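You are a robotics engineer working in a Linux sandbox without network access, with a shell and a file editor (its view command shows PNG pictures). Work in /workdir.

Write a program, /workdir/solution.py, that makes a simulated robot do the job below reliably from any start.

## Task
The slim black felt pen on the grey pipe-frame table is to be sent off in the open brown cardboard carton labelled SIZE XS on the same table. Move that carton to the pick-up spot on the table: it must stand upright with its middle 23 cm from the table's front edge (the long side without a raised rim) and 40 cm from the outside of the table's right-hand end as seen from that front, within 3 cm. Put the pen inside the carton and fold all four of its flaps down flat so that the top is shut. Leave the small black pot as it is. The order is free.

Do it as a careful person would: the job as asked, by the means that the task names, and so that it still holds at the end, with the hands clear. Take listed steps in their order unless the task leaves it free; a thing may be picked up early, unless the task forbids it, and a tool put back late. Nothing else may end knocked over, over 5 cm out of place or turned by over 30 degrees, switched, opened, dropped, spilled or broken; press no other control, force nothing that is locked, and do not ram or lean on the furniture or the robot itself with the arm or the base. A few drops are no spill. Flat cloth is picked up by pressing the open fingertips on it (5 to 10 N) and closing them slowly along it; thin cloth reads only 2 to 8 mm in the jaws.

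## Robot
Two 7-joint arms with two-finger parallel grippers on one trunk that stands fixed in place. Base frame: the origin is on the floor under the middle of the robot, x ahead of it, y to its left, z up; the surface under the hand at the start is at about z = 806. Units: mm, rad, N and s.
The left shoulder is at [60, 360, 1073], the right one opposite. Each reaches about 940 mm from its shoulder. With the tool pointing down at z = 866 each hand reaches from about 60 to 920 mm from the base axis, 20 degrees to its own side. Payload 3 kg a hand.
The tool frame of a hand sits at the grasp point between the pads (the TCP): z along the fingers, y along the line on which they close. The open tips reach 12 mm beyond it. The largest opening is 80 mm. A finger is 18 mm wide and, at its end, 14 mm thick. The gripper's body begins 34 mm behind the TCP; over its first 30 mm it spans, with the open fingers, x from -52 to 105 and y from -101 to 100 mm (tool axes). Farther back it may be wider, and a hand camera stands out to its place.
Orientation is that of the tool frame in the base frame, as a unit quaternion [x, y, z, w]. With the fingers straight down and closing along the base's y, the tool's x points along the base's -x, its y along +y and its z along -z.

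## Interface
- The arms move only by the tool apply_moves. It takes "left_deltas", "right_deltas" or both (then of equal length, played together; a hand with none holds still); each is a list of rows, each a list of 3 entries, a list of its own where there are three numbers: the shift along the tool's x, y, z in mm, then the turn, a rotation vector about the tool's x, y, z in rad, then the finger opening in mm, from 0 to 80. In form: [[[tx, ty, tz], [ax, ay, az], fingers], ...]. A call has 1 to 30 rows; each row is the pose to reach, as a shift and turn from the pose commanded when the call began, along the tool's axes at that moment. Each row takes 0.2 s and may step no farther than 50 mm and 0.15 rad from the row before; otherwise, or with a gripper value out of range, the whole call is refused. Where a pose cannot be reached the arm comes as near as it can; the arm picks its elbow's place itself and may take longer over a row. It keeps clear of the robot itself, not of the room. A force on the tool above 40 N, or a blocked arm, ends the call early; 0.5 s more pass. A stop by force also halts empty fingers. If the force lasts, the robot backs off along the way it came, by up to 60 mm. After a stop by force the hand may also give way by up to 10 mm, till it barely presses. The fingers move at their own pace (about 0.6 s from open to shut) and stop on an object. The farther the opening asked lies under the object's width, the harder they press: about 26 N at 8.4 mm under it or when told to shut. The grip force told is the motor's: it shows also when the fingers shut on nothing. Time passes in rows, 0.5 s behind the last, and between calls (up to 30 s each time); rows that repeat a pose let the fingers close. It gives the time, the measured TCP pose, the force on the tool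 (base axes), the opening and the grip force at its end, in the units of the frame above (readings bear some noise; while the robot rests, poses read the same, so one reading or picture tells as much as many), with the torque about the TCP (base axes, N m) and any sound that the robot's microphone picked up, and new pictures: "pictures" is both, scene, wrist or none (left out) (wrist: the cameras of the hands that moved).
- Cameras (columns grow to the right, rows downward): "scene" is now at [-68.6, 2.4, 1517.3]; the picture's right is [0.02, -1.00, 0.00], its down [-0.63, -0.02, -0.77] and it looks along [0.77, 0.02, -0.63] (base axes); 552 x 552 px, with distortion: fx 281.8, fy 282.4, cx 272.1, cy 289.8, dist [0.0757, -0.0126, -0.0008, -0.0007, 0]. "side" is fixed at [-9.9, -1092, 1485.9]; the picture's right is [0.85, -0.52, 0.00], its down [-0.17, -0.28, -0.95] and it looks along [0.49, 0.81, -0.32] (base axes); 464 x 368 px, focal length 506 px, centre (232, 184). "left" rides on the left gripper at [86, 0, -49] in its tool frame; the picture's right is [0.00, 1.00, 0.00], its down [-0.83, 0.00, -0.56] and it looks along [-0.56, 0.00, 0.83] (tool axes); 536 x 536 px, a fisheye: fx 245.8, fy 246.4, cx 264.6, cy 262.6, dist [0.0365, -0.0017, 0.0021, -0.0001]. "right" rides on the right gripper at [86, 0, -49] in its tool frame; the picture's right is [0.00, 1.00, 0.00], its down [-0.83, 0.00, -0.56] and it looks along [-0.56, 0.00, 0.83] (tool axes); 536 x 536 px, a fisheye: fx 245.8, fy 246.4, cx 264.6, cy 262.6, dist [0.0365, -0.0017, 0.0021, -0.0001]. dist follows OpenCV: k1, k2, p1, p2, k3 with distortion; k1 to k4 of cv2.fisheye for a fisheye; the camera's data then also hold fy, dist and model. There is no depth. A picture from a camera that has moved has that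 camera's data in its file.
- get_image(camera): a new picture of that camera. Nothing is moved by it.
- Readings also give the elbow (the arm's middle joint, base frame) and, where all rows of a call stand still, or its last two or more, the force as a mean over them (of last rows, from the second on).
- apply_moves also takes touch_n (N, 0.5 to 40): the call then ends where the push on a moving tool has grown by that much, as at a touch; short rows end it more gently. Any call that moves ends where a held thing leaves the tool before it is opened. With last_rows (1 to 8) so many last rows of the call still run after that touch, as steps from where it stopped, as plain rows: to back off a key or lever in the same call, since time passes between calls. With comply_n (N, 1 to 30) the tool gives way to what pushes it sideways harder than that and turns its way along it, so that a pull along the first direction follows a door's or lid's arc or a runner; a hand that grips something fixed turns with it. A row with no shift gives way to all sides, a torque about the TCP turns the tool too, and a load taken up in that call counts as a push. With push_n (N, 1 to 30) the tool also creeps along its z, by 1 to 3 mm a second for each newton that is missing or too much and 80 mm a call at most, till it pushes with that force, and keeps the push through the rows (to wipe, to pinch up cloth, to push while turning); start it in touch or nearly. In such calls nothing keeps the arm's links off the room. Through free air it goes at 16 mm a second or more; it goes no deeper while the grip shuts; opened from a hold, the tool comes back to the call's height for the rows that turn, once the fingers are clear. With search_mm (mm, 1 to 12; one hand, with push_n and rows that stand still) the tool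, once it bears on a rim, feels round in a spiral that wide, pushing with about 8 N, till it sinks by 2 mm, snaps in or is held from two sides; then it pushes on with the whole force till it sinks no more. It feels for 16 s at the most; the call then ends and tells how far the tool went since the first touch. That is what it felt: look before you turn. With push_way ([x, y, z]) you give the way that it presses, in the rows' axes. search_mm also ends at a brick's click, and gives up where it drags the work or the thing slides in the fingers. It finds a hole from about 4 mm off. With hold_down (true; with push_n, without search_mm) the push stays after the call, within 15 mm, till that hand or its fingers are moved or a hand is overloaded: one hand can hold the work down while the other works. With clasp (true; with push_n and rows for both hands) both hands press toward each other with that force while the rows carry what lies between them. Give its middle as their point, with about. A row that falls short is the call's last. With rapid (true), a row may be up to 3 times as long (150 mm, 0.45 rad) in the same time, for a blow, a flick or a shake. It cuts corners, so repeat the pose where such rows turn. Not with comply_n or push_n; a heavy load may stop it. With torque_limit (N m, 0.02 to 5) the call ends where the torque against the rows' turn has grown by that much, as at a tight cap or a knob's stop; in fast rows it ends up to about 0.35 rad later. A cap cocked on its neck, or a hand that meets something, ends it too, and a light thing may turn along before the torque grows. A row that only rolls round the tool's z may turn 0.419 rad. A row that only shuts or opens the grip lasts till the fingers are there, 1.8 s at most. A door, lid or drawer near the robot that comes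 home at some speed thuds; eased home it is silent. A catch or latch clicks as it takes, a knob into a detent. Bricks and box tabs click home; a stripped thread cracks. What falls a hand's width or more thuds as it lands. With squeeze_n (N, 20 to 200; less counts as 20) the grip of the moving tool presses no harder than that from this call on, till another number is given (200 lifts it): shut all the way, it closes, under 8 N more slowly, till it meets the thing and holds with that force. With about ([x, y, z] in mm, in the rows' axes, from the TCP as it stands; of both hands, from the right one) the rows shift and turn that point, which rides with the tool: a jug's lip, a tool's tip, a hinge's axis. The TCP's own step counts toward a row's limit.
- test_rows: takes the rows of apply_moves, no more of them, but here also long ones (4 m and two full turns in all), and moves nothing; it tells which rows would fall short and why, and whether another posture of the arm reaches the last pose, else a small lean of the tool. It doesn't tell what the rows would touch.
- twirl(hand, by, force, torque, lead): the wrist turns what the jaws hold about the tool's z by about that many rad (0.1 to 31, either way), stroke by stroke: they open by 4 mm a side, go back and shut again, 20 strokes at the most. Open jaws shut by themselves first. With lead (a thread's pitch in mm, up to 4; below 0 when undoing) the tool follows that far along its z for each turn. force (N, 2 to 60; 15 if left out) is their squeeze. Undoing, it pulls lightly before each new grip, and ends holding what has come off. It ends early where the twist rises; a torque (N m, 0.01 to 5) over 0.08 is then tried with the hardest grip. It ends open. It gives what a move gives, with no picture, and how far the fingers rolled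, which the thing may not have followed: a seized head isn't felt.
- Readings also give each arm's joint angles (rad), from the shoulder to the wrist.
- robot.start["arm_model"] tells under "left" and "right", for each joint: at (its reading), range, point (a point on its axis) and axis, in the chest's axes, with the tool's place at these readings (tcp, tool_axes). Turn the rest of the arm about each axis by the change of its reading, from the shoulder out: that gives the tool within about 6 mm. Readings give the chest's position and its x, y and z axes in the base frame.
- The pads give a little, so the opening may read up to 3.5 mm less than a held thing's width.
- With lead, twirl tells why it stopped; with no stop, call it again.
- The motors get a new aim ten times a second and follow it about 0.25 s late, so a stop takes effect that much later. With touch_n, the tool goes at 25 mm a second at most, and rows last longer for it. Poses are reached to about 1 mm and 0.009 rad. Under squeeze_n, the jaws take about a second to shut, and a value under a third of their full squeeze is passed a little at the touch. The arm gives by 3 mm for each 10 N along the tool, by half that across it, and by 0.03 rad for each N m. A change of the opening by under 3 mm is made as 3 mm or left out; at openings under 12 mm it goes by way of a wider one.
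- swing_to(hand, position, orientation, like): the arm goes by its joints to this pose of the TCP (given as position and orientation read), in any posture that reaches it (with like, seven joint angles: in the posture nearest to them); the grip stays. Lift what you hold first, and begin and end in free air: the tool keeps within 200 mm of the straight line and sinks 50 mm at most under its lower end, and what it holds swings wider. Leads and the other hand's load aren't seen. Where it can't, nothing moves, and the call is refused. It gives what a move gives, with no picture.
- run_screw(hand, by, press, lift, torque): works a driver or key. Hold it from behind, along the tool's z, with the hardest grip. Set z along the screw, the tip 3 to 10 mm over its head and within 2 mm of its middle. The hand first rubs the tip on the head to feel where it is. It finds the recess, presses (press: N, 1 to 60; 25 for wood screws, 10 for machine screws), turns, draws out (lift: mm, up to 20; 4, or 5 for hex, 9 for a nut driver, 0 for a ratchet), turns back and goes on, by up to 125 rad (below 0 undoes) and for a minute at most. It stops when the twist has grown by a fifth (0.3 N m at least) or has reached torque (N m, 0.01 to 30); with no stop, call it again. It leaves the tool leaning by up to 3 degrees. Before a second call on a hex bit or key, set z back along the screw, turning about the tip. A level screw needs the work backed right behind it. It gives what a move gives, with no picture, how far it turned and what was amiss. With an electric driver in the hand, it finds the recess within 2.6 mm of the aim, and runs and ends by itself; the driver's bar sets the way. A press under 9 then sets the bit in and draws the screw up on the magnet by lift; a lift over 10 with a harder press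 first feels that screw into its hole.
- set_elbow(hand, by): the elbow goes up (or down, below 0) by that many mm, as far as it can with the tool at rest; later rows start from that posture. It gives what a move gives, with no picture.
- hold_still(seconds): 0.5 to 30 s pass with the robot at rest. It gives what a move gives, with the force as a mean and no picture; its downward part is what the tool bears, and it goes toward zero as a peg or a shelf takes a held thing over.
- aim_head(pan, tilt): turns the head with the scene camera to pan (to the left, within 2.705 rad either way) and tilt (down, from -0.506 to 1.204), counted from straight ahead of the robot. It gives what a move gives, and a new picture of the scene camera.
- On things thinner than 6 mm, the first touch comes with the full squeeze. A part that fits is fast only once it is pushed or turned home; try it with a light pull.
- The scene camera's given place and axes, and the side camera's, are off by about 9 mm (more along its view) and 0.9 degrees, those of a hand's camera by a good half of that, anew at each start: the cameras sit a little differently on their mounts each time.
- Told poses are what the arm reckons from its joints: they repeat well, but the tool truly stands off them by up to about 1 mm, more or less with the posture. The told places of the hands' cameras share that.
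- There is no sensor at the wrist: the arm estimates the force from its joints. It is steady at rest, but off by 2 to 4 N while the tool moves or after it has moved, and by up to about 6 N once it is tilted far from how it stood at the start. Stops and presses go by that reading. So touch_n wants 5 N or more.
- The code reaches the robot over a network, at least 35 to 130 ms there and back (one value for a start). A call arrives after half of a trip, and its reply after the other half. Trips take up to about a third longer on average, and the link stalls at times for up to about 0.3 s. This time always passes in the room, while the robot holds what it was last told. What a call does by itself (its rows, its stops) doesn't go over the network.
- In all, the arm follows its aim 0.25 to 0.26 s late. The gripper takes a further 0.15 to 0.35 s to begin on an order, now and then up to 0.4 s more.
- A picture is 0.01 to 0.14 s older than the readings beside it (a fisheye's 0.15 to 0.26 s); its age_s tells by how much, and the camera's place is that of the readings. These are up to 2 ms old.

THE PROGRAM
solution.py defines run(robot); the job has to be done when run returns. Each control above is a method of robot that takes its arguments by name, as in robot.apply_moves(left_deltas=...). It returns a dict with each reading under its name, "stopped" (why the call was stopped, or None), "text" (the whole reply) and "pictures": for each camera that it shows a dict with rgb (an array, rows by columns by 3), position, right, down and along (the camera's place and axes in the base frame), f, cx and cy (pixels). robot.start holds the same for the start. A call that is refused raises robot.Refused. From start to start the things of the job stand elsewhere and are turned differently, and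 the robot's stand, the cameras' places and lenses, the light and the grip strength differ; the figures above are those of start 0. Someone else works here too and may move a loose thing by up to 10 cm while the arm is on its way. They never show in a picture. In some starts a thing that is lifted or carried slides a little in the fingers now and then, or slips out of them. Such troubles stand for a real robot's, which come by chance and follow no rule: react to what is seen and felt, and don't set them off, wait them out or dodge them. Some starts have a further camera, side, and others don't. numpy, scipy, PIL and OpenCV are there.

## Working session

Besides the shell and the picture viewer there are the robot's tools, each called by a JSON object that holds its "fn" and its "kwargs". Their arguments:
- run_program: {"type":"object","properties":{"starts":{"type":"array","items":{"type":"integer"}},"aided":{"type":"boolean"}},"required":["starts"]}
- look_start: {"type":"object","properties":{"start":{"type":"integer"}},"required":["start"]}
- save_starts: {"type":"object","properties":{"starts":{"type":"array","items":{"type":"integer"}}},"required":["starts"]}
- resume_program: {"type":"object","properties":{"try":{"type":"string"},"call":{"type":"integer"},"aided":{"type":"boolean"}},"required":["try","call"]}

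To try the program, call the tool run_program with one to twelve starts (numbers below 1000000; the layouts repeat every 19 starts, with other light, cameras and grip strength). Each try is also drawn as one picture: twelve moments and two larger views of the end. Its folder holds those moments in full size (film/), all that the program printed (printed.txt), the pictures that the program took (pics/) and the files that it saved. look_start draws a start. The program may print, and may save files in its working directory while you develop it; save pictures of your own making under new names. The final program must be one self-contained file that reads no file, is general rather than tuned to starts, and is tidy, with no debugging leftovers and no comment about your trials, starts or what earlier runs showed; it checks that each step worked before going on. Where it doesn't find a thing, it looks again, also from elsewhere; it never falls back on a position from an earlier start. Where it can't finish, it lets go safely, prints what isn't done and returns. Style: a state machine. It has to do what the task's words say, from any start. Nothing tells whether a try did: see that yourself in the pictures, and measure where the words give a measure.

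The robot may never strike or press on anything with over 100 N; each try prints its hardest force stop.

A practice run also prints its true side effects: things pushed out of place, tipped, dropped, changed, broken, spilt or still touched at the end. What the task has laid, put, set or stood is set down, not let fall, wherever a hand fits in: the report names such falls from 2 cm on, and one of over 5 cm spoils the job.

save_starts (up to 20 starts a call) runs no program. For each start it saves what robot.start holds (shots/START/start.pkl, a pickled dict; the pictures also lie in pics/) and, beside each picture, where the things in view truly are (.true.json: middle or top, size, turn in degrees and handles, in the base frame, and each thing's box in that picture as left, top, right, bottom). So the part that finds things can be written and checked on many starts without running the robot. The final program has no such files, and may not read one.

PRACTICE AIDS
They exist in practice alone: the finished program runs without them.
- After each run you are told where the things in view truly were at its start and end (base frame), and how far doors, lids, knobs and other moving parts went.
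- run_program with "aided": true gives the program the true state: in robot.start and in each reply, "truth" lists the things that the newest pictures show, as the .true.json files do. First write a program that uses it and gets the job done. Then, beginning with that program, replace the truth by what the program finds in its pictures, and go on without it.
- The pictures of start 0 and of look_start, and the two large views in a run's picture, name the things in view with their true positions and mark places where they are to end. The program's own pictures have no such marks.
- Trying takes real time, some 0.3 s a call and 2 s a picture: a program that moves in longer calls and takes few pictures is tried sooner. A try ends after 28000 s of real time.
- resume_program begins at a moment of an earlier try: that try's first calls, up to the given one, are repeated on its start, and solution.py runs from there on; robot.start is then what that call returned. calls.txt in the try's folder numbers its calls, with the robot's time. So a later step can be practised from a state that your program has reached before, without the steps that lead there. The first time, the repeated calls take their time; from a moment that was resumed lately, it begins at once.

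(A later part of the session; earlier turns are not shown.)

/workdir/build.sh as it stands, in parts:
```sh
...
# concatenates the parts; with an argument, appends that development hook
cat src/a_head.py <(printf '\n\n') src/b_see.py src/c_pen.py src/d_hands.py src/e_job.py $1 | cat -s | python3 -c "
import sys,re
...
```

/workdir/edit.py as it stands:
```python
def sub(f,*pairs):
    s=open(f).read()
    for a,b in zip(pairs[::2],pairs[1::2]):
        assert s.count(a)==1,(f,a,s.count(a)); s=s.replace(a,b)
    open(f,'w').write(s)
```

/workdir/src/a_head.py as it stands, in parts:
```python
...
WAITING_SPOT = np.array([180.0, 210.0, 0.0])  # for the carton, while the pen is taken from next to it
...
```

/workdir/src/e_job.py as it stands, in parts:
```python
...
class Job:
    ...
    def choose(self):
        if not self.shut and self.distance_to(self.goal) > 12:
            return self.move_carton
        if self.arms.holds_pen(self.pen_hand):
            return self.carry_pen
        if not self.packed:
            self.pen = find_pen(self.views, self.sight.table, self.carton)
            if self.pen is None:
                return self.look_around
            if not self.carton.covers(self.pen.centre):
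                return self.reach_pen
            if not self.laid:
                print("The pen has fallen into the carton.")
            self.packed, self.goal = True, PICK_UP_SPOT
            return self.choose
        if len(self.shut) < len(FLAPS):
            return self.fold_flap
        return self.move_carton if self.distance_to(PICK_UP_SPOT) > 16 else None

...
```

{"fn": "run_program", "kwargs": {"starts": [12,0,4,17,9,16], "aided": true}}

```text
start 12: the program ran to its end; ended at 390 s after 197 calls; force stops 0; side effects: none; picture: runs/021_start12/film.png
truly, at the start (base frame, mm): packing carton middle [701.0, -252.0, 913.0], turned -90.0 degrees; slim felt pen middle [469.0, 339.0, 813.0], turned 96.0 degrees; left flap middle [701.0, -38.0, 1003.0], turned to 198.1 degrees (shut 0.0, open 112.0); right flap middle [701.0, -466.0, 1003.0], turned to 198.1 degrees (shut 0.0, open 112.0); front flap middle [554.0, -252.0, 1076.0], turned to 114.0 degrees (shut 0.0, open 112.0); back flap middle [848.0, -252.0, 1076.0], turned to 114.0 degrees (shut 0.0, open 112.0)
truly, at the end (base frame, mm): packing carton middle [628.0, -50.0, 913.0], turned -90.0 degrees; slim felt pen middle [639.0, -10.0, 819.0], turned -180.0 degrees; left flap middle [627.0, 50.0, 1019.0], turned to -0.0 degrees (shut 0.0, open 112.0); right flap middle [628.0, -149.0, 1019.0], turned to -0.0 degrees (shut 0.0, open 112.0); front flap middle [567.0, -50.0, 1023.0], turned to -0.0 degrees (shut 0.0, open 112.0); back flap middle [689.0, -49.0, 1023.0], turned to -0.0 degrees (shut 0.0, open 112.0)
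truly, parts that move: left flap turns from 0 (shut) to 112 (open) degrees: 198.1 at the start, -0 to 198.5 on the way, -0 at the end; right flap turns from 0 (shut) to 112 (open) degrees: 198.1 at the start, -0 to 198.7 on the way, -0 at the end; front flap turns from 0 (shut) to 112 (open) degrees: 114 at the start, -0 to 116.1 on the way, -0 at the end; back flap turns from 0 (shut) to 112 (open) degrees: 114 at the start, -0 to 114.5 on the way, -0 at the end
Looking from elsewhere.
Looking from elsewhere.
Looking from elsewhere.
Looking from elsewhere.
Looking from elsewhere.
Looking again, as the pen was not laid clear of the carton.
Done: the shut carton with the pen stands 2 mm from the pick-up spot.

start 0: the program ran to its end; ended at 341 s after 145 calls; force stops 0; side effects: none; picture: runs/021_start0/film.png
truly, at the start (base frame, mm): packing carton middle [632.0, -164.0, 913.0], turned -90.0 degrees; pipe table top [630.0, -120.0, 806.0], turned -90.0 degrees; slim felt pen middle [593.0, 532.0, 813.0], turned -178.0 degrees; left flap middle [632.0, 50.0, 1003.0], turned to 198.1 degrees (shut 0.0, open 112.0); right flap middle [632.0, -378.0, 1003.0], turned to 198.1 degrees (shut 0.0, open 112.0); front flap middle [485.0, -164.0, 1076.0], turned to 114.0 degrees (shut 0.0, open 112.0); back flap middle [779.0, -164.0, 1076.0], turned to 114.0 degrees (shut 0.0, open 112.0)
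truly, at the end (base frame, mm): packing carton middle [627.0, 1.0, 913.0], turned -90.0 degrees; slim felt pen middle [637.0, 39.0, 819.0], turned 180.0 degrees; left flap middle [627.0, 100.0, 1019.0], turned to -0.0 degrees (shut 0.0, open 112.0); right flap middle [627.0, -99.0, 1019.0], turned to -0.0 degrees (shut 0.0, open 112.0); front flap middle [566.0, 1.0, 1023.0], turned to -0.0 degrees (shut 0.0, open 112.0); back flap middle [688.0, 1.0, 1023.0], turned to -0.0 degrees (shut 0.0, open 112.0)
truly, parts that move: left flap turns from 0 (shut) to 112 (open) degrees: 198.1 at the start, -0 to 198.4 on the way, -0 at the end; right flap turns from 0 (shut) to 112 (open) degrees: 198.1 at the start, -0 to 198.6 on the way, -0 at the end; front flap turns from 0 (shut) to 112 (open) degrees: 114 at the start, -0 to 114.5 on the way, -0 at the end; back flap turns from 0 (shut) to 112 (open) degrees: 114 at the start, -0 to 114.4 on the way, -0 at the end
Done: the shut carton with the pen stands 2 mm from the pick-up spot.

start 4: the program ran to its end; ended at 301 s after 144 calls; force stops 0; side effects: none; picture: runs/021_start4/film.png
truly, at the start (base frame, mm): packing carton middle [578.0, -180.0, 913.0], turned -90.0 degrees; pipe table top [630.0, -220.0, 806.0], turned -90.0 degrees; slim felt pen middle [642.0, 395.0, 813.0], turned 38.0 degrees; left flap middle [578.0, 34.0, 1003.0], turned to 198.1 degrees (shut 0.0, open 112.0); right flap middle [578.0, -394.0, 1003.0], turned to 198.1 degrees (shut 0.0, open 112.0); front flap middle [431.0, -180.0, 1076.0], turned to 114.0 degrees (shut 0.0, open 112.0); back flap middle [725.0, -180.0, 1076.0], turned to 114.0 degrees (shut 0.0, open 112.0)
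truly, at the end (base frame, mm): packing carton middle [631.0, -102.0, 913.0], turned -90.0 degrees; slim felt pen middle [641.0, -63.0, 819.0], turned 0.0 degrees; left flap middle [632.0, -2.0, 1019.0], turned to -0.0 degrees (shut 0.0, open 112.0); right flap middle [631.0, -201.0, 1019.0], turned to -0.0 degrees (shut 0.0, open 112.0); front flap middle [570.0, -101.0, 1023.0], turned to -0.0 degrees (shut 0.0, open 112.0); back flap middle [692.0, -102.0, 1023.0], turned to -0.0 degrees (shut 0.0, open 112.0)
truly, parts that move: left flap turns from 0 (shut) to 112 (open) degrees: 198.1 at the start, -0 to 198.5 on the way, -0 at the end; right flap turns from 0 (shut) to 112 (open) degrees: 198.1 at the start, -0 to 198.6 on the way, -0 at the end; front flap turns from 0 (shut) to 112 (open) degrees: 114 at the start, -0 to 125 on the way, -0 at the end; back flap turns from 0 (shut) to 112 (open) degrees: 114 at the start, -0 to 114.4 on the way, -0 at the end
Done: the shut carton with the pen stands 3 mm from the pick-up spot.

start 17: the program ran to its end; ended at 338 s after 154 calls; force stops 0; side effects: none; picture: runs/021_start17/film.png
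truly, at the start (base frame, mm): packing carton middle [627.0, -232.0, 913.0], turned -90.0 degrees; pipe table top [580.0, -220.0, 806.0], turned -90.0 degrees; slim felt pen middle [620.0, 367.0, 813.0], turned -43.0 degrees; left flap middle [627.0, -18.0, 1003.0], turned to 198.1 degrees (shut 0.0, open 112.0); right flap middle [627.0, -446.0, 1003.0], turned to 198.1 degrees (shut 0.0, open 112.0); front flap middle [480.0, -232.0, 1076.0], turned to 114.0 degrees (shut 0.0, open 112.0); back flap middle [774.0, -232.0, 1076.0], turned to 114.0 degrees (shut 0.0, open 112.0)
truly, at the end (base frame, mm): packing carton middle [579.0, -103.0, 913.0], turned -90.0 degrees; slim felt pen middle [590.0, -67.0, 819.0], turned 0.0 degrees; left flap middle [579.0, -3.0, 1019.0], turned to -0.0 degrees (shut 0.0, open 112.0); right flap middle [579.0, -202.0, 1019.0], turned to -0.0 degrees (shut 0.0, open 112.0); front flap middle [518.0, -103.0, 1023.0], turned to -0.0 degrees (shut 0.0, open 112.0); back flap middle [640.0, -103.0, 1023.0], turned to -0.0 degrees (shut 0.0, open 112.0)
truly, parts that move: left flap turns from 0 (shut) to 112 (open) degrees: 198.1 at the start, -0 to 198.4 on the way, -0 at the end; right flap turns from 0 (shut) to 112 (open) degrees: 198.1 at the start, -0 to 198.6 on the way, -0 at the end; front flap turns from 0 (shut) to 112 (open) degrees: 114 at the start, -0 to 114.5 on the way, -0 at the end; back flap turns from 0 (shut) to 112 (open) degrees: 114 at the start, -0 to 114.4 on the way, -0 at the end
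Looking again, as the pen is not where it was.
Done: the shut carton with the pen stands 4 mm from the pick-up spot.

start 9: the program ran to its end; ended at 295 s after 145 calls; force stops 0; side effects: none; picture: runs/021_start9/film.png
truly, at the start (base frame, mm): packing carton middle [534.0, 83.0, 913.0], turned -90.0 degrees; slim felt pen middle [638.0, 483.0, 813.0], turned 132.0 degrees; left flap middle [534.0, 297.0, 1003.0], turned to 198.1 degrees (shut 0.0, open 112.0); right flap middle [534.0, -131.0, 1003.0], turned to 198.1 degrees (shut 0.0, open 112.0); front flap middle [387.0, 83.0, 1076.0], turned to 114.0 degrees (shut 0.0, open 112.0); back flap middle [681.0, 83.0, 1076.0], turned to 114.0 degrees (shut 0.0, open 112.0)
truly, at the end (base frame, mm): packing carton middle [628.0, -1.0, 913.0], turned -90.0 degrees; slim felt pen middle [640.0, 36.0, 819.0], turned -180.0 degrees; left flap middle [628.0, 98.0, 1019.0], turned to -0.0 degrees (shut 0.0, open 112.0); right flap middle [628.0, -101.0, 1019.0], turned to -0.0 degrees (shut 0.0, open 112.0); front flap middle [567.0, -1.0, 1023.0], turned to -0.0 degrees (shut 0.0, open 112.0); back flap middle [689.0, -1.0, 1023.0], turned to -0.0 degrees (shut 0.0, open 112.0)
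truly, parts that move: left flap turns from 0 (shut) to 112 (open) degrees: 198.1 at the start, -0 to 200 on the way, -0 at the end; right flap turns from 0 (shut) to 112 (open) degrees: 198.1 at the start, -0 to 198.6 on the way, -0 at the end; front flap turns from 0 (shut) to 112 (open) degrees: 114 at the start, -0 to 114.9 on the way, -0 at the end; back flap turns from 0 (shut) to 112 (open) degrees: 114 at the start, -0 to 114.4 on the way, -0 at the end
Done: the shut carton with the pen stands 2 mm from the pick-up spot.

start 16: the program ran to its end; ended at 305 s after 145 calls; force stops 0; side effects: none; picture: runs/021_start16/film.png
truly, at the start (base frame, mm): packing carton middle [523.0, -104.0, 913.0], turned -90.0 degrees; pipe table top [630.0, -220.0, 806.0], turned -90.0 degrees; slim felt pen middle [473.0, 374.0, 813.0], turned 22.0 degrees; left flap middle [523.0, 110.0, 1003.0], turned to 198.1 degrees (shut 0.0, open 112.0); right flap middle [523.0, -318.0, 1003.0], turned to 198.1 degrees (shut 0.0, open 112.0); front flap middle [378.0, -104.0, 1077.0], turned to 111.8 degrees (shut 0.0, open 112.0); back flap middle [670.0, -104.0, 1076.0], turned to 114.0 degrees (shut 0.0, open 112.0)
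truly, at the end (base frame, mm): packing carton middle [629.0, -102.0, 913.0], turned -90.0 degrees; slim felt pen middle [639.0, -66.0, 819.0], turned 0.0 degrees; left flap middle [629.0, -2.0, 1019.0], turned to -0.0 degrees (shut 0.0, open 112.0); right flap middle [629.0, -201.0, 1019.0], turned to -0.0 degrees (shut 0.0, open 112.0); front flap middle [568.0, -101.0, 1023.0], turned to -0.0 degrees (shut 0.0, open 112.0); back flap middle [690.0, -102.0, 1023.0], turned to -0.0 degrees (shut 0.0, open 112.0)
truly, parts that move: left flap turns from 0 (shut) to 112 (open) degrees: 198.1 at the start, -0 to 198.5 on the way, -0 at the end; right flap turns from 0 (shut) to 112 (open) degrees: 198.1 at the start, -0 to 198.6 on the way, -0 at the end; front flap turns from 0 (shut) to 112 (open) degrees: 111.8 at the start, -0 to 121.9 on the way, -0 at the end; back flap turns from 0 (shut) to 112 (open) degrees: 114 at the start, -0 to 114.5 on the way, -0 at the end
Done: the shut carton with the pen stands 2 mm from the pick-up spot.
```

```bash
cd /workdir; grep -v "^   t=.*True" runs/021_start12/log.txt | cut -c1-230 | sed -n 1,75p
```

```text
stage 12
   look Carton(pose=array([ 696.2, -255. ,   -0.1]), angles=array([196.9, 197.3, 114.3, 112.3])) [0.76, 0.75] [ 395.4 -451.9   -0.1]
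survey -> choose
   pen Pen(centre=array([463.9, 338.3, 812.5]), yaw=np.float64(95.69121017684917))
   pen Pen(centre=array([468.8, 337.8, 812.5]), yaw=np.float64(95.55325420972757))
   pen Pen(centre=array([469.6, 337.2, 812.5]), yaw=np.float64(95.96387185708564))
reach_pen -> pick_pen
pick_pen -> carry_pen
   t=34.8 False stopped in row 18 (left hand): the force on the tool changed by as much as was asked; the  left [637.7 132.1 820.7] err [ 1.2 -0.1  5.2] F [-1.1, 0.5, -0.6] w 12.3 q [ 0.6  0.7 -0.3  1.7  0.3  1.   0.2]
   look Carton(pose=array([ 695.9, -255.3,   -0.1]), angles=array([196.8, 197.4, 113.8, 112.2])) [0.75, 0.75] [ 394.9 -452.3   -0.1]
survey -> choose
choose -> move_carton
   look Carton(pose=array([ 700.5, -253.7,   -0.2]), angles=array([197. , 198.1, 112.8, 113. ])) [0.74, 0.73] [ 399.5 -449.7   -0.2]
   moved False
   moved False
move_carton -> survey
   look Carton(pose=array([ 699.5, -167.5,   -0.1]), angles=array([197. , 197.6, 113.6, 112.7])) [0.77, 0.8] [ 399.7 -449.3   -0.2]
survey -> choose
choose -> move_carton
   look Carton(pose=array([ 701.6, -165.4,   -0.2]), angles=array([199.3, 197.4, 113. , 113.2])) [0.53, 0.64] [ 399.8 -449.2   -0.2]
   moved False
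   moved False
move_carton -> survey
   look Carton(pose=array([630.1, -51.3,  -0.3]), angles=array([197.7, 197.7, 114.7, 113.3])) [0.71, 0.75] [ 399.5 -449.2   -0.2]
survey -> choose
   pen None
choose -> look_around
   look Carton(pose=array([633.5, -50.7,  -0. ]), angles=array([197.4, 197.2, 111.4, 113.5])) [0.77, 0.74] [ 400.1 -449.5   -0.1]
look_around -> choose
   pen None
choose -> look_around
   look Carton(pose=array([630.1, -50.6,  -0.1]), angles=array([197.6, 196.5, 113.4, 142.1])) [0.68, 0.75] [ 400.3 -449.4   -0.1]
look_around -> choose
   pen None
choose -> look_around
   look Carton(pose=array([630.3, -49.8,  -0.1]), angles=array([198.2, 197.4, 116.1, 142.3])) [0.74, 0.75] [ 400.2 -449.6   -0. ]
look_around -> choose
   pen None
choose -> look_around
   look Carton(pose=array([633.8, -50.3,  -0.1]), angles=array([197.6, 196.9, 111.7, 113.7])) [0.76, 0.73] [ 400.7 -449.9   -0.1]
look_around -> choose
   pen None
choose -> look_around
   look Carton(pose=array([630.1, -50.5,  -0.1]), angles=array([197.6, 196.5, 113.3, 142.2])) [0.68, 0.75] [ 400.8 -449.7    0. ]
look_around -> choose
   pen Pen(centre=array([629.8, 131.6, 812.5]), yaw=np.float64(-178.60558676451757))
choose -> reach_pen
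reach_pen -> make_room
make_room -> move_carton
   look Carton(pose=array([632.8, -50.2,  -0.2]), angles=array([198.5, 197.4, 117.3, 113.5])) [0.64, 0.69] [ 401.6 -449.4   -0. ]
   moved False
   moved False
move_carton -> survey
   look Carton(pose=array([ 579.7, -237.8,    0.1]), angles=array([198.2, 197.3, 114.8, 115.3])) [0.73, 0.76] [ 401.1 -448.9   -0. ]
survey -> choose
   pen Pen(centre=array([634.6, 134.4, 812.5]), yaw=np.float64(-178.91155702752658))
choose -> reach_pen
   pen Pen(centre=array([636.8, 135.1, 812.5]), yaw=np.float64(-179.27082758981328))
   pen Pen(centre=array([637.2, 135.6, 812.5]), yaw=np.float64(-179.311435988779))
reach_pen -> pick_pen
pick_pen -> carry_pen
carry_pen -> lay_pen_clear
   t=181.7 False stopped in row 19 (left hand): the held thing left the tool; the commanded pose is now the left [577.  400.3 928.5] err [ 0.8 -0.7  0.5] F [-0.4, -0.7, 0.6] w 0.0 q [ 0.   0.2 -0.1  2.1  0.   1.  -0.1]
lay_pen_clear -> survey
   look Carton(pose=array([ 580.2, -238.6,    0.2]), angles=array([197.9, 197.6, 115.2, 115.3])) [0.74, 0.76] [ 401.2 -449.6    0. ]
survey -> choose
   pen Pen(centre=array([577.9, 381.7, 812.5]), yaw=np.float64(172.23431523045258))
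choose -> reach_pen
   pen Pen(centre=array([579.1, 384.8, 812.5]), yaw=np.float64(172.28350435615343))
   pen Pen(centre=array([580.6, 384.8, 812.5]), yaw=np.float64(172.27414609756102))
reach_pen -> pick_pen
pick_pen -> carry_pen
carry_pen -> lay_pen_clear
   t=212.3 False stopped in row 17 (left hand): the force on the tool changed by as much as was asked; the  left [575.4 400.5 820.2] err [ 0.  -0.1  4.7] F [-1.3, 0.2, -0.4] w 12.3 q [ 0.   0.4 -0.1  2.2 -0.   0.8 -0.2]
lay_pen_clear -> survey
```

```bash
cd /workdir; for s in 64 61 58; do echo == $s; grep "look\|->" runs/020_start$s/log.txt | grep -v "survey -> choose\|choose ->" | cut -c1-150; done
```

```text
== 64
   look Carton(pose=array([ 702.4, -119.5,   -0.1]), angles=array([197.2, 197.1, 116.2, 112.8])) [0.74, 0.78] [ 404.9 -503.8    0. ]
   look Carton(pose=array([ 698. , -116.1,   -0. ]), angles=array([196.9, 198.2, 114.7, 113. ])) [0.54, 0.69] [ 400.5 -500.3    0. ]
move_carton -> survey
   look Carton(pose=array([ 639.4, -104.4,    0. ]), angles=array([197.4, 197.3, 114.8, 111.3])) [0.75, 0.77] [ 400.6 -501.1    0. ]
reach_pen -> pick_pen
pick_pen -> carry_pen
carry_pen -> place_pen
place_pen -> survey
   look Carton(pose=array([ 640.1, -104.5,    0. ]), angles=array([197.7, 197.5, 115.9, 128.6])) [0.72, 0.75] [ 400.8 -501.1    0. ]
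fold_flap -> survey
   look Carton(pose=array([ 641.7, -109. ,   -0.1]), angles=array([ -0. , 197.5, 114. , 129.6])) [0.75, 0.8] [ 400.9 -501.2    0. ]
fold_flap -> survey
   look Carton(pose=array([ 642.2, -109. ,   -0. ]), angles=array([  0. ,  -0. , 113.9, 129.8])) [0.77, 0.8] [ 400.9 -501.4    0. ]
fold_flap -> survey
   look Carton(pose=array([ 642. , -109.3,    0.1]), angles=array([  0.,  -0.,   0., 130.])) [0.76, 0.73] [ 400.6 -501.5    0. ]
fold_flap -> survey
   look Carton(pose=array([ 641.5, -109.5,    0.3]), angles=array([-0.,  0.,  0.,  0.])) [0.75, 0.65] [ 400.5 -501.3    0. ]
== 61
   look Carton(pose=array([ 577. , -181.9,   -0.1]), angles=array([197.8, 197. , 115.9, 115.1])) [0.65, 0.77] [ 400.5 -502.9    0.1]
   look Carton(pose=array([ 578.8, -181. ,   -0. ]), angles=array([197.6, 203.8, 117.9, 113.6])) [0.53, 0.67] [ 400.  -501.6   -0. ]
move_carton -> survey
   look Carton(pose=array([ 626.1, -105.2,   -0.4]), angles=array([197.9, 197.9, 114.3, 115.6])) [0.68, 0.77] [ 399.9 -501.7   -0. ]
reach_pen -> pick_pen
pick_pen -> carry_pen
carry_pen -> survey
   look Carton(pose=array([ 626.6, -104.9,   -0.3]), angles=array([197.9, 197.8, 114.8, 115.7])) [0.65, 0.76] [ 400.2 -501.6   -0. ]
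reach_pen -> pick_pen
pick_pen -> carry_pen
carry_pen -> place_pen
place_pen -> survey
   look Carton(pose=array([ 626.7, -105. ,   -0.3]), angles=array([198. , 197.9, 113.8, 126.5])) [0.68, 0.79] [ 400.2 -501.7   -0. ]
fold_flap -> survey
   look Carton(pose=array([ 627. , -105.8,   -0.4]), angles=array([ -0. , 197.7, 113.8, 126.7])) [0.68, 0.78] [ 400.2 -501.6   -0. ]
fold_flap -> survey
   look Carton(pose=array([ 627.7, -104.6,   -0.3]), angles=array([  0. ,  -0. , 112.9, 127. ])) [0.7, 0.78] [ 400.1 -501.5   -0. ]
fold_flap -> survey
   look Carton(pose=array([ 628.1, -104.6,   -0.3]), angles=array([  0. ,  -0. ,   0. , 127.4])) [0.68, 0.67] [ 399.9 -501.4    0. ]
fold_flap -> survey
   look Carton(pose=array([ 627.4, -104.9,    0.1]), angles=array([0., 0., 0., 0.])) [0.7, 0.52] [ 399.8 -501.3    0. ]
== 58
   look Carton(pose=array([ 593. , -149.7,   -0.2]), angles=array([197.4, 196.5, 114.2, 115. ])) [0.76, 0.79] [ 402.4 -455.7   -0.1]
   look Carton(pose=array([ 591.3, -144.9,   -0.2]), angles=array([197.6, 196.7, 118.4, 112.6])) [0.56, 0.74] [ 401.1 -450.4   -0.1]
move_carton -> survey
   look Carton(pose=array([630.5, -56.6,  -0.4]), angles=array([197.1, 197.4, 114.3, 113.7])) [0.78, 0.74] [ 400.4 -450.6   -0.1]
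reach_pen -> pick_pen
pick_pen -> carry_pen
carry_pen -> place_pen
place_pen -> survey
   look Carton(pose=array([631.2, -56. ,  -0.3]), angles=array([197.6, 197.7, 115.3, 121.9])) [0.78, 0.76] [ 400.4 -450.2   -0. ]
fold_flap -> survey
   look Carton(pose=array([632.1, -58.5,  -0.4]), angles=array([ -0. , 197.3, 113.9, 122.4])) [0.79, 0.79] [ 400.6 -450.6   -0.1]
fold_flap -> survey
   look Carton(pose=array([632.8, -55.6,  -0.3]), angles=array([ -0. ,  -0. , 113.2, 122.8])) [0.83, 0.85] [ 400.4 -450.5   -0.1]
fold_flap -> survey
   look Carton(pose=array([632.7, -55.6,  -0. ]), angles=array([ -0.,  -0.,   0., 123.])) [0.82, 0.72] [ 400.1 -450.5   -0. ]
fold_flap -> survey
   look Carton(pose=array([632.2, -55.4,  -0.3]), angles=array([-0.,  0.,  0., -0.])) [0.82, 0.65] [ 400.  -450.4   -0.1]
```

```bash
cd /workdir; cat > /tmp/e3.py <<'EOF'
from edit import sub
sub('src/e_job.py',
'''            if self.pen is None:
                return self.look_around
''','''            if self.pen is None:
                if self.visits["look_around"] >= len(self.LOOKOUTS):
                    self.goal = WAITING_SPOT  # the carton may be hiding it
                return self.look_around
''')
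EOF
PYTHONPATH=. python3 /tmp/e3.py; ./build.sh exp/hook.py
```

```text
1062 solution.py
```

{"fn": "run_program", "kwargs": {"starts": [62,63,70,71,72,73,74,75,76,77,78,79]}}

```text
start 62: the program ran to its end; ended at 191 s after 87 calls; force stops 0; side effects: none; picture: runs/022_start62/film.png
truly, at the start (base frame, mm): packing carton middle [554.0, -236.0, 913.0], turned -90.0 degrees; pipe table top [580.0, -220.0, 806.0], turned -90.0 degrees; slim felt pen middle [426.0, 532.0, 813.0], turned 40.0 degrees; left flap middle [554.0, -22.0, 1003.0], turned to 198.1 degrees (shut 0.0, open 112.0); right flap middle [554.0, -450.0, 1003.0], turned to 198.1 degrees (shut 0.0, open 112.0); front flap middle [407.0, -236.0, 1076.0], turned to 114.0 degrees (shut 0.0, open 112.0); back flap middle [701.0, -236.0, 1076.0], turned to 114.0 degrees (shut 0.0, open 112.0)
truly, at the end (base frame, mm): packing carton middle [578.0, -109.0, 913.0], turned -90.0 degrees; slim felt pen middle [577.0, -72.0, 819.0], turned 180.0 degrees; left flap middle [578.0, -9.0, 1019.0], turned to -0.0 degrees (shut 0.0, open 112.0); front flap middle [517.0, -109.0, 1023.0], turned to -0.0 degrees (shut 0.0, open 112.0); back flap middle [639.0, -109.0, 1023.0], turned to -0.0 degrees (shut 0.0, open 112.0)
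truly, parts that move: left flap turns from 0 (shut) to 112 (open) degrees: 198.1 at the start, -0 to 198.3 on the way, -0 at the end; right flap turns from 0 (shut) to 112 (open) degrees: 198.1 at the start, -0 to 198.5 on the way, -0 at the end; front flap turns from 0 (shut) to 112 (open) degrees: 114 at the start, -0 to 125.1 on the way, -0 at the end; back flap turns from 0 (shut) to 112 (open) degrees: 114 at the start, -0 to 114.4 on the way, -0 at the end
Done: the shut carton with the pen stands 10 mm from the pick-up spot.

start 63: the program ran to its end; ended at 176 s after 84 calls; force stops 0; side effects: none; picture: runs/022_start63/film.png
truly, at the start (base frame, mm): packing carton middle [560.0, -168.0, 913.0], turned -90.0 degrees; pipe table top [630.0, -170.0, 806.0], turned -90.0 degrees; slim felt pen middle [571.0, 517.0, 813.0], turned -170.0 degrees; left flap middle [560.0, 46.0, 1003.0], turned to 198.1 degrees (shut 0.0, open 112.0); right flap middle [560.0, -382.0, 1003.0], turned to 198.1 degrees (shut 0.0, open 112.0); front flap middle [413.0, -168.0, 1076.0], turned to 114.0 degrees (shut 0.0, open 112.0); back flap middle [707.0, -168.0, 1076.0], turned to 114.0 degrees (shut 0.0, open 112.0)
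truly, at the end (base frame, mm): packing carton middle [632.0, -49.0, 913.0], turned -90.0 degrees; slim felt pen middle [640.0, -12.0, 819.0], turned 180.0 degrees; left flap middle [632.0, 50.0, 1019.0], turned to -0.0 degrees (shut 0.0, open 112.0); right flap middle [631.0, -149.0, 1019.0], turned to -0.0 degrees (shut 0.0, open 112.0); front flap middle [571.0, -49.0, 1023.0], turned to -0.0 degrees (shut 0.0, open 112.0); back flap middle [693.0, -50.0, 1023.0], turned to -0.0 degrees (shut 0.0, open 112.0)
truly, parts that move: left flap turns from 0 (shut) to 112 (open) degrees: 198.1 at the start, -0 to 198.3 on the way, -0 at the end; right flap turns from 0 (shut) to 112 (open) degrees: 198.1 at the start, -0 to 198.5 on the way, -0 at the end; front flap turns from 0 (shut) to 112 (open) degrees: 114 at the start, -0 to 119 on the way, -0 at the end; back flap turns from 0 (shut) to 112 (open) degrees: 114 at the start, -0 to 114.3 on the way, -0 at the end
Done: the shut carton with the pen stands 2 mm from the pick-up spot.

start 70: the program ran to its end; ended at 175 s after 86 calls; force stops 0; side effects: none; picture: runs/022_start70/film.png
truly, at the start (base frame, mm): packing carton middle [499.0, -203.0, 913.0], turned -90.0 degrees; pipe table top [580.0, -170.0, 806.0], turned -90.0 degrees; slim felt pen middle [526.0, 526.0, 813.0], turned -68.0 degrees; left flap middle [499.0, 11.0, 1003.0], turned to 198.1 degrees (shut 0.0, open 112.0); right flap middle [499.0, -417.0, 1003.0], turned to 198.1 degrees (shut 0.0, open 112.0); front flap middle [351.0, -203.0, 1075.0], turned to 115.7 degrees (shut 0.0, open 112.0); back flap middle [645.0, -203.0, 1076.0], turned to 113.9 degrees (shut 0.0, open 112.0)
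truly, at the end (base frame, mm): packing carton middle [579.0, -49.0, 913.0], turned -90.0 degrees; slim felt pen middle [590.0, -13.0, 819.0], turned 0.0 degrees; left flap middle [579.0, 50.0, 1019.0], turned to -0.0 degrees (shut 0.0, open 112.0); right flap middle [579.0, -149.0, 1019.0], turned to -0.0 degrees (shut 0.0, open 112.0); front flap middle [518.0, -49.0, 1023.0], turned to -0.0 degrees (shut 0.0, open 112.0); back flap middle [640.0, -49.0, 1023.0], turned to -0.0 degrees (shut 0.0, open 112.0)
truly, parts that move: left flap turns from 0 (shut) to 112 (open) degrees: 198.1 at the start, -0 to 198.2 on the way, -0 at the end; right flap turns from 0 (shut) to 112 (open) degrees: 198.1 at the start, -0 to 198.3 on the way, -0 at the end; front flap turns from 0 (shut) to 112 (open) degrees: 115.7 at the start, -0 to 116 on the way, -0 at the end; back flap turns from 0 (shut) to 112 (open) degrees: 113.9 at the start, -0 to 114.2 on the way, -0 at the end
Done: the shut carton with the pen stands 2 mm from the pick-up spot.

start 71: the program ran to its end; ended at 168 s after 84 calls; force stops 0; side effects: none; picture: runs/022_start71/film.png
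truly, at the start (base frame, mm): packing carton middle [542.0, -172.0, 913.0], turned -90.0 degrees; pipe table top [580.0, -170.0, 806.0], turned -90.0 degrees; slim felt pen middle [475.0, 562.0, 813.0], turned 0.0 degrees; left flap middle [542.0, 42.0, 1003.0], turned to 198.1 degrees (shut 0.0, open 112.0); right flap middle [542.0, -386.0, 1003.0], turned to 198.1 degrees (shut 0.0, open 112.0); front flap middle [395.0, -172.0, 1076.0], turned to 114.0 degrees (shut 0.0, open 112.0); back flap middle [689.0, -172.0, 1076.0], turned to 114.0 degrees (shut 0.0, open 112.0)
truly, at the end (base frame, mm): packing carton middle [577.0, -55.0, 913.0], turned -90.0 degrees; left flap middle [577.0, 45.0, 1019.0], turned to -0.0 degrees (shut 0.0, open 112.0); right flap middle [576.0, -154.0, 1019.0], turned to -0.0 degrees (shut 0.0, open 112.0); front flap middle [516.0, -55.0, 1023.0], turned to -0.0 degrees (shut 0.0, open 112.0); back flap middle [638.0, -55.0, 1023.0], turned to -0.0 degrees (shut 0.0, open 112.0)
truly, parts that move: left flap turns from 0 (shut) to 112 (open) degrees: 198.1 at the start, -0 to 198.2 on the way, -0 at the end; right flap turns from 0 (shut) to 112 (open) degrees: 198.1 at the start, -0 to 198.4 on the way, -0 at the end; front flap turns from 0 (shut) to 112 (open) degrees: 114 at the start, -0 to 114.3 on the way, -0 at the end; back flap turns from 0 (shut) to 112 (open) degrees: 114 at the start, -0 to 114.3 on the way, -0 at the end
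Done: the shut carton with the pen stands 6 mm from the pick-up spot.

start 72: the program ran to its end; ended at 197 s after 98 calls; force stops 0; side effects: none; picture: runs/022_start72/film.png
truly, at the start (base frame, mm): packing carton middle [725.0, -166.0, 913.0], turned -90.0 degrees; pipe table top [630.0, -170.0, 806.0], turned -90.0 degrees; slim felt pen middle [507.0, 324.0, 813.0], turned -177.0 degrees; left flap middle [725.0, 48.0, 1003.0], turned to 198.1 degrees (shut 0.0, open 112.0); right flap middle [725.0, -380.0, 1003.0], turned to 198.1 degrees (shut 0.0, open 112.0); front flap middle [578.0, -166.0, 1076.0], turned to 114.0 degrees (shut 0.0, open 112.0); back flap middle [872.0, -166.0, 1076.0], turned to 114.0 degrees (shut 0.0, open 112.0)
truly, at the end (base frame, mm): packing carton middle [631.0, -53.0, 913.0], turned -90.0 degrees; slim felt pen middle [640.0, -17.0, 819.0], turned -180.0 degrees; left flap middle [631.0, 47.0, 1019.0], turned to -0.0 degrees (shut 0.0, open 112.0); front flap middle [570.0, -52.0, 1023.0], turned to -0.0 degrees (shut 0.0, open 112.0); back flap middle [692.0, -53.0, 1023.0], turned to -0.0 degrees (shut 0.0, open 112.0)
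truly, parts that move: left flap turns from 0 (shut) to 112 (open) degrees: 198.1 at the start, -0 to 198.3 on the way, -0 at the end; right flap turns from 0 (shut) to 112 (open) degrees: 198.1 at the start, -0 to 198.5 on the way, -0 at the end; front flap turns from 0 (shut) to 112 (open) degrees: 114 at the start, -0 to 118.4 on the way, -0 at the end; back flap turns from 0 (shut) to 112 (open) degrees: 114 at the start, -0 to 114.4 on the way, -0 at the end
Done: the shut carton with the pen stands 4 mm from the pick-up spot.

start 73: the program ran to its end; ended at 169 s after 84 calls; force stops 0; side effects: none; picture: runs/022_start73/film.png
truly, at the start (base frame, mm): packing carton middle [523.0, -104.0, 913.0], turned -90.0 degrees; pipe table top [630.0, -220.0, 806.0], turned -90.0 degrees; slim felt pen middle [473.0, 374.0, 813.0], turned 22.0 degrees; left flap middle [523.0, 110.0, 1003.0], turned to 198.1 degrees (shut 0.0, open 112.0); right flap middle [523.0, -318.0, 1003.0], turned to 198.1 degrees (shut 0.0, open 112.0); front flap middle [377.0, -104.0, 1076.0], turned to 113.7 degrees (shut 0.0, open 112.0); back flap middle [670.0, -104.0, 1076.0], turned to 114.0 degrees (shut 0.0, open 112.0)
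truly, at the end (base frame, mm): packing carton middle [624.0, -104.0, 913.0], turned -91.0 degrees; pipe table top [630.0, -220.0, 806.0], turned -90.0 degrees; slim felt pen middle [625.0, -69.0, 819.0], turned -1.0 degrees; left flap middle [625.0, -4.0, 1019.0], turned to -0.0 degrees (shut 0.0, open 112.0); right flap middle [623.0, -203.0, 1019.0], turned to -0.0 degrees (shut 0.0, open 112.0); front flap middle [563.0, -103.0, 1023.0], turned to -0.0 degrees (shut 0.0, open 112.0); back flap middle [685.0, -104.0, 1023.0], turned to -0.0 degrees (shut 0.0, open 112.0)
truly, parts that move: left flap turns from 0 (shut) to 112 (open) degrees: 198.1 at the start, -0 to 198.3 on the way, -0 at the end; right flap turns from 0 (shut) to 112 (open) degrees: 198.1 at the start, -0 to 198.5 on the way, -0 at the end; front flap turns from 0 (shut) to 112 (open) degrees: 113.7 at the start, -0 to 124.9 on the way, -0 at the end; back flap turns from 0 (shut) to 112 (open) degrees: 114 at the start, -0 to 114.4 on the way, -0 at the end
Done: the shut carton with the pen stands 7 mm from the pick-up spot.

start 74: the program ran to its end; ended at 176 s after 83 calls; force stops 0; side effects: none; picture: runs/022_start74/film.png
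truly, at the start (base frame, mm): packing carton middle [627.0, -232.0, 913.0], turned -90.0 degrees; slim felt pen middle [620.0, 367.0, 813.0], turned -43.0 degrees; left flap middle [627.0, -18.0, 1003.0], turned to 198.1 degrees (shut 0.0, open 112.0); right flap middle [627.0, -446.0, 1003.0], turned to 198.1 degrees (shut 0.0, open 112.0); front flap middle [480.0, -232.0, 1076.0], turned to 114.0 degrees (shut 0.0, open 112.0); back flap middle [774.0, -232.0, 1076.0], turned to 114.0 degrees (shut 0.0, open 112.0)
truly, at the end (base frame, mm): packing carton middle [584.0, -105.0, 913.0], turned -90.0 degrees; slim felt pen middle [595.0, -66.0, 819.0], turned 0.0 degrees; left flap middle [584.0, -5.0, 1019.0], turned to -0.0 degrees (shut 0.0, open 112.0); right flap middle [584.0, -204.0, 1019.0], turned to -0.0 degrees (shut 0.0, open 112.0); front flap middle [523.0, -105.0, 1023.0], turned to -0.0 degrees (shut 0.0, open 112.0); back flap middle [645.0, -105.0, 1023.0], turned to -0.0 degrees (shut 0.0, open 112.0)
truly, parts that move: left flap turns from 0 (shut) to 112 (open) degrees: 198.1 at the start, -0 to 198.2 on the way, -0 at the end; right flap turns from 0 (shut) to 112 (open) degrees: 198.1 at the start, -0 to 198.4 on the way, -0 at the end; front flap turns from 0 (shut) to 112 (open) degrees: 114 at the start, -0 to 115.2 on the way, -0 at the end; back flap turns from 0 (shut) to 112 (open) degrees: 114 at the start, -0 to 114.3 on the way, -0 at the end
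Done: the shut carton with the pen stands 7 mm from the pick-up spot.

start 75: the program ran to its end; ended at 180 s after 86 calls; force stops 0; side effects: none; picture: runs/022_start75/film.png
truly, at the start (base frame, mm): packing carton middle [643.0, -135.0, 913.0], turned -90.0 degrees; pipe table top [630.0, -170.0, 806.0], turned -90.0 degrees; slim felt pen middle [508.0, 531.0, 813.0], turned 57.0 degrees; left flap middle [643.0, 79.0, 1003.0], turned to 198.1 degrees (shut 0.0, open 112.0); right flap middle [643.0, -349.0, 1003.0], turned to 198.1 degrees (shut 0.0, open 112.0); front flap middle [496.0, -135.0, 1076.0], turned to 114.0 degrees (shut 0.0, open 112.0); back flap middle [790.0, -135.0, 1076.0], turned to 114.0 degrees (shut 0.0, open 112.0)
truly, at the end (base frame, mm): packing carton middle [624.0, -50.0, 913.0], turned -90.0 degrees; slim felt pen middle [634.0, -12.0, 819.0], turned 180.0 degrees; left flap middle [624.0, 49.0, 1019.0], turned to -0.0 degrees (shut 0.0, open 112.0); right flap middle [624.0, -150.0, 1019.0], turned to -0.0 degrees (shut 0.0, open 112.0); front flap middle [563.0, -50.0, 1023.0], turned to -0.0 degrees (shut 0.0, open 112.0); back flap middle [685.0, -50.0, 1023.0], turned to -0.0 degrees (shut 0.0, open 112.0)
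truly, parts that move: left flap turns from 0 (shut) to 112 (open) degrees: 198.1 at the start, -0 to 198.3 on the way, -0 at the end; right flap turns from 0 (shut) to 112 (open) degrees: 198.1 at the start, -0 to 198.4 on the way, -0 at the end; front flap turns from 0 (shut) to 112 (open) degrees: 114 at the start, -0 to 121.4 on the way, -0 at the end; back flap turns from 0 (shut) to 112 (open) degrees: 114 at the start, -0 to 114.3 on the way, -0 at the end
Done: the shut carton with the pen stands 6 mm from the pick-up spot.

start 76: the program ran to its end; ended at 179 s after 84 calls; force stops 0; side effects: none; picture: runs/022_start76/film.png
truly, at the start (base frame, mm): packing carton middle [632.0, -164.0, 913.0], turned -90.0 degrees; pipe table top [630.0, -120.0, 806.0], turned -90.0 degrees; slim felt pen middle [593.0, 532.0, 813.0], turned -178.0 degrees; left flap middle [632.0, 50.0, 1003.0], turned to 198.1 degrees (shut 0.0, open 112.0); right flap middle [632.0, -378.0, 1003.0], turned to 198.1 degrees (shut 0.0, open 112.0); front flap middle [485.0, -164.0, 1076.0], turned to 114.0 degrees (shut 0.0, open 112.0); back flap middle [779.0, -164.0, 1076.0], turned to 114.0 degrees (shut 0.0, open 112.0)
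truly, at the end (base frame, mm): packing carton middle [626.0, 1.0, 913.0], turned -90.0 degrees; slim felt pen middle [639.0, 39.0, 819.0], turned -180.0 degrees; left flap middle [626.0, 100.0, 1019.0], turned to -0.0 degrees (shut 0.0, open 112.0); front flap middle [565.0, 0.0, 1023.0], turned to -0.0 degrees (shut 0.0, open 112.0); back flap middle [687.0, 1.0, 1023.0], turned to -0.0 degrees (shut 0.0, open 112.0)
truly, parts that move: left flap turns from 0 (shut) to 112 (open) degrees: 198.1 at the start, -0 to 198.2 on the way, -0 at the end; right flap turns from 0 (shut) to 112 (open) degrees: 198.1 at the start, -0 to 198.4 on the way, -0 at the end; front flap turns from 0 (shut) to 112 (open) degrees: 114 at the start, -0 to 114.4 on the way, -0 at the end; back flap turns from 0 (shut) to 112 (open) degrees: 114 at the start, -0 to 114.3 on the way, -0 at the end
Done: the shut carton with the pen stands 4 mm from the pick-up spot.

start 77: the program ran to its end; ended at 241 s after 115 calls; force stops 0; side effects: none; picture: runs/022_start77/film.png
truly, at the start (base frame, mm): packing carton middle [591.0, -145.0, 913.0], turned -90.0 degrees; pipe table top [630.0, -170.0, 806.0], turned -90.0 degrees; slim felt pen middle [553.0, 447.0, 813.0], turned -176.0 degrees; left flap middle [591.0, 69.0, 1003.0], turned to 198.1 degrees (shut 0.0, open 112.0); right flap middle [591.0, -359.0, 1003.0], turned to 198.1 degrees (shut 0.0, open 112.0); front flap middle [444.0, -145.0, 1076.0], turned to 114.0 degrees (shut 0.0, open 112.0); back flap middle [738.0, -145.0, 1076.0], turned to 114.0 degrees (shut 0.0, open 112.0)
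truly, at the end (base frame, mm): packing carton middle [628.0, -55.0, 913.0], turned -90.0 degrees; slim felt pen middle [638.0, -18.0, 819.0], turned 180.0 degrees; left flap middle [628.0, 45.0, 1019.0], turned to -0.0 degrees (shut 0.0, open 112.0); right flap middle [627.0, -154.0, 1019.0], turned to -0.0 degrees (shut 0.0, open 112.0); front flap middle [567.0, -55.0, 1023.0], turned to -0.0 degrees (shut 0.0, open 112.0); back flap middle [689.0, -55.0, 1023.0], turned to -0.0 degrees (shut 0.0, open 112.0)
truly, parts that move: left flap turns from 0 (shut) to 112 (open) degrees: 198.1 at the start, -0 to 198.3 on the way, -0 at the end; right flap turns from 0 (shut) to 112 (open) degrees: 198.1 at the start, -0 to 198.4 on the way, -0 at the end; front flap turns from 0 (shut) to 112 (open) degrees: 114 at the start, -0 to 118.2 on the way, -0 at the end; back flap turns from 0 (shut) to 112 (open) degrees: 114 at the start, -0 to 114.3 on the way, -0 at the end
Looking from elsewhere.
Looking again, as the pen slipped out of the fingers.
Looking again, as the pen slipped out of the fingers.
Done: the shut carton with the pen stands 5 mm from the pick-up spot.

start 78: the program ran to its end; ended at 172 s after 83 calls; force stops 0; side effects: none; picture: runs/022_start78/film.png
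truly, at the start (base frame, mm): packing carton middle [735.0, -35.0, 913.0], turned -90.0 degrees; pipe table top [630.0, -170.0, 806.0], turned -90.0 degrees; slim felt pen middle [670.0, 390.0, 813.0], turned -50.0 degrees; left flap middle [735.0, 179.0, 1003.0], turned to 198.1 degrees (shut 0.0, open 112.0); right flap middle [735.0, -249.0, 1003.0], turned to 198.1 degrees (shut 0.0, open 112.0); front flap middle [588.0, -35.0, 1076.0], turned to 114.0 degrees (shut 0.0, open 112.0); back flap middle [882.0, -35.0, 1076.0], turned to 114.0 degrees (shut 0.0, open 112.0)
truly, at the end (base frame, mm): packing carton middle [632.0, -52.0, 913.0], turned -90.0 degrees; pipe table top [630.0, -170.0, 806.0], turned -90.0 degrees; slim felt pen middle [645.0, -13.0, 819.0], turned 0.0 degrees; left flap middle [633.0, 48.0, 1019.0], turned to -0.0 degrees (shut 0.0, open 112.0); front flap middle [571.0, -51.0, 1023.0], turned to -0.0 degrees (shut 0.0, open 112.0); back flap middle [693.0, -52.0, 1023.0], turned to -0.0 degrees (shut 0.0, open 112.0)
truly, parts that move: left flap turns from 0 (shut) to 112 (open) degrees: 198.1 at the start, -0 to 198.3 on the way, -0 at the end; right flap turns from 0 (shut) to 112 (open) degrees: 198.1 at the start, -0 to 198.4 on the way, -0 at the end; front flap turns from 0 (shut) to 112 (open) degrees: 114 at the start, -0 to 119.1 on the way, -0 at the end; back flap turns from 0 (shut) to 112 (open) degrees: 114 at the start, -0 to 114.3 on the way, -0 at the end
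Done: the shut carton with the pen stands 4 mm from the pick-up spot.

start 79: the program ran to its end; ended at 226 s after 110 calls; force stops 0; side effects: none; picture: runs/022_start79/film.png
truly, at the start (base frame, mm): packing carton middle [674.0, -190.0, 913.0], turned -90.0 degrees; pipe table top [580.0, -220.0, 806.0], turned -90.0 degrees; slim felt pen middle [470.0, 324.0, 813.0], turned -80.0 degrees; left flap middle [674.0, 24.0, 1003.0], turned to 198.1 degrees (shut 0.0, open 112.0); right flap middle [674.0, -404.0, 1003.0], turned to 198.1 degrees (shut 0.0, open 112.0); front flap middle [527.0, -190.0, 1076.0], turned to 114.0 degrees (shut 0.0, open 112.0); back flap middle [821.0, -190.0, 1076.0], turned to 114.0 degrees (shut 0.0, open 112.0)
truly, at the end (base frame, mm): packing carton middle [579.0, -104.0, 913.0], turned -90.0 degrees; slim felt pen middle [587.0, -67.0, 819.0], turned 0.0 degrees; left flap middle [579.0, -5.0, 1019.0], turned to -0.0 degrees (shut 0.0, open 112.0); right flap middle [579.0, -204.0, 1019.0], turned to -0.0 degrees (shut 0.0, open 112.0); front flap middle [518.0, -104.0, 1023.0], turned to -0.0 degrees (shut 0.0, open 112.0); back flap middle [640.0, -104.0, 1023.0], turned to -0.0 degrees (shut 0.0, open 112.0)
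truly, parts that move: left flap turns from 0 (shut) to 112 (open) degrees: 198.1 at the start, -0 to 198.3 on the way, -0 at the end; right flap turns from 0 (shut) to 112 (open) degrees: 198.1 at the start, -0 to 198.4 on the way, -0 at the end; front flap turns from 0 (shut) to 112 (open) degrees: 114 at the start, -0 to 116.4 on the way, -0 at the end; back flap turns from 0 (shut) to 112 (open) degrees: 114 at the start, -0 to 114.3 on the way, -0 at the end
Looking again, as the pen slipped out of the fingers.
Looking again, as the pen slipped out of the fingers.
Done: the shut carton with the pen stands 6 mm from the pick-up spot.
```

```bash
cd /workdir; grep "pen \|->" runs/022_start71/log.txt | cut -c1-150 | sed -n 1,22p; ls runs/022_start71/pics | grep png | tr '\n' ' '; echo; grep -v "^   t=.*True" runs/022_start77/log.txt | cut -c1-200 | sed -n 1,48p
```

```text
survey -> choose
choose -> move_carton
move_carton -> survey
survey -> choose
   pen Pen(centre=array([477.2, 562.7, 812.5]), yaw=np.float64(179.55460847104152))
choose -> reach_pen
   pen Pen(centre=array([477.4, 564.9, 812.5]), yaw=np.float64(179.7378020799323))
   pen Pen(centre=array([476.3, 565.9, 812.5]), yaw=np.float64(179.8365631009639))
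reach_pen -> pick_pen
pick_pen -> carry_pen
carry_pen -> place_pen
   pen Pen(centre=array([592. , -12.7, 818.5]), yaw=np.float64(179.3598405190289))
place_pen -> survey
survey -> choose
choose -> fold_flap
fold_flap -> survey
survey -> choose
choose -> fold_flap
fold_flap -> survey
survey -> choose
choose -> fold_flap
fold_flap -> survey
000_left.png 000_right.png 000_scene.png 000_side.png 002_scene.png 003_left.png 004_right.png 007_scene.png 008_left.png 009_right.png 012_scene.png 014_scene.png 020_scene.png 021_left.png 022_right.png 026_left.png 028_left.png 034_scene.png 036_scene.png 044_left.png 047_scene.png 048_left.png 049_right.png 052_scene.png 063_scene.png 064_left.png 065_right.png 068_scene.png 078_scene.png 079_left.png 080_right.png 082_scene.png 089_scene.png 090_left.png 091_right.png 093_scene.png 100_scene.png 101_left.png 102_right.png 
   look None [0.38, 0.77] None
survey -> look_around
   look Carton(pose=array([ 588.6, -150.8,   -0.2]), angles=array([196.9, 196.5, 118.1, 113.3])) [0.59, 0.77] [ 395.3 -455.9   -0.1]
look_around -> choose
choose -> move_carton
   look Carton(pose=array([ 589.2, -147. ,    0. ]), angles=array([202.6, 197.7, 113.5, 112.9])) [0.56, 0.65] [ 399.5 -452.    -0. ]
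   moved False
   moved False
move_carton -> survey
   look Carton(pose=array([626.6, -58.3,  -0. ]), angles=array([197.8, 197.9, 113.9, 114.1])) [0.61, 0.77] [ 398.8 -451.7   -0. ]
survey -> choose
   pen Pen(centre=array([548. , 445.7, 812.5]), yaw=np.float64(-175.24425851120964))
choose -> reach_pen
   pen Pen(centre=array([553.5, 447.8, 812.5]), yaw=np.float64(-175.66055275030257))
   pen Pen(centre=array([554.6, 448. , 812.5]), yaw=np.float64(-175.38245042195766))
reach_pen -> pick_pen
pick_pen -> carry_pen
   t=65.7 False stopped in row 5 (left hand): the held thing left the tool; the commanded pose is now the  left [555.1 448.2 907.6] err [ -83.6  106.5 -169.4] F [0.7, -1.5, -0.9] w 0.0 q [ 0.   0.2 -0
carry_pen -> survey
   look Carton(pose=array([627.2, -58.4,  -0. ]), angles=array([197.9, 198. , 113.9, 114.7])) [0.6, 0.79] [ 398.8 -451.7   -0. ]
survey -> choose
   pen Pen(centre=array([548. , 446.8, 812.5]), yaw=np.float64(-175.24415146208977))
choose -> reach_pen
   pen Pen(centre=array([553.6, 448.7, 812.5]), yaw=np.float64(-175.34818689090528))
   pen Pen(centre=array([553.9, 449.1, 812.5]), yaw=np.float64(-175.1798962964503))
reach_pen -> pick_pen
pick_pen -> carry_pen
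   t=91.8 False stopped in row 7 (left hand): the held thing left the tool; the commanded pose is now the  left [556.6 443.6 927.4] err [ -82.7  102.  -149.6] F [-0.6, -0.9, -1.7] w 0.0 q [-0.   0.2 -
carry_pen -> survey
   look Carton(pose=array([627.2, -58.4,  -0. ]), angles=array([198. , 197.8, 113.9, 114.7])) [0.61, 0.78] [ 398.8 -451.7   -0. ]
survey -> choose
   pen Pen(centre=array([548.7, 448.3, 812.5]), yaw=np.float64(-174.65068598939146))
choose -> reach_pen
   pen Pen(centre=array([553.7, 450.4, 812.5]), yaw=np.float64(-175.10806926971293))
   pen Pen(centre=array([554.7, 450.3, 812.5]), yaw=np.float64(-174.8825840973235))
reach_pen -> pick_pen
pick_pen -> carry_pen
   moved False
carry_pen -> place_pen
   moved False
   t=137.5 False stopped in row 16 (left hand): the force on the tool changed by as much as was asked; the  left [639.9 -20.  829.1] err [ 0.7 -0.4  7.6] F [0.2, 0.5, 2.4] w 12.4 q [0.5 0.9 0.1 1.4 0.
   pen Pen(centre=array([641.2, -16.9, 818.5]), yaw=np.float64(179.72330771259553))
place_pen -> survey
   look Carton(pose=array([627.1, -58.2,   0. ]), angles=array([198. , 198. , 114.3, 118. ])) [0.61, 0.78] [ 398.8 -451.6    0. ]
survey -> choose
choose -> fold_flap
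   moved False
   t=166.4 False stopped in row 10 (left hand): the force on the tool changed by as much as was asked; the  left [ 627.5   14.8 1033.7] err [-0.3 -0.5  7.7] F [0.6, -1.6, 0.2] w 0.0 q [ 1.   0.4 -0.5 
```

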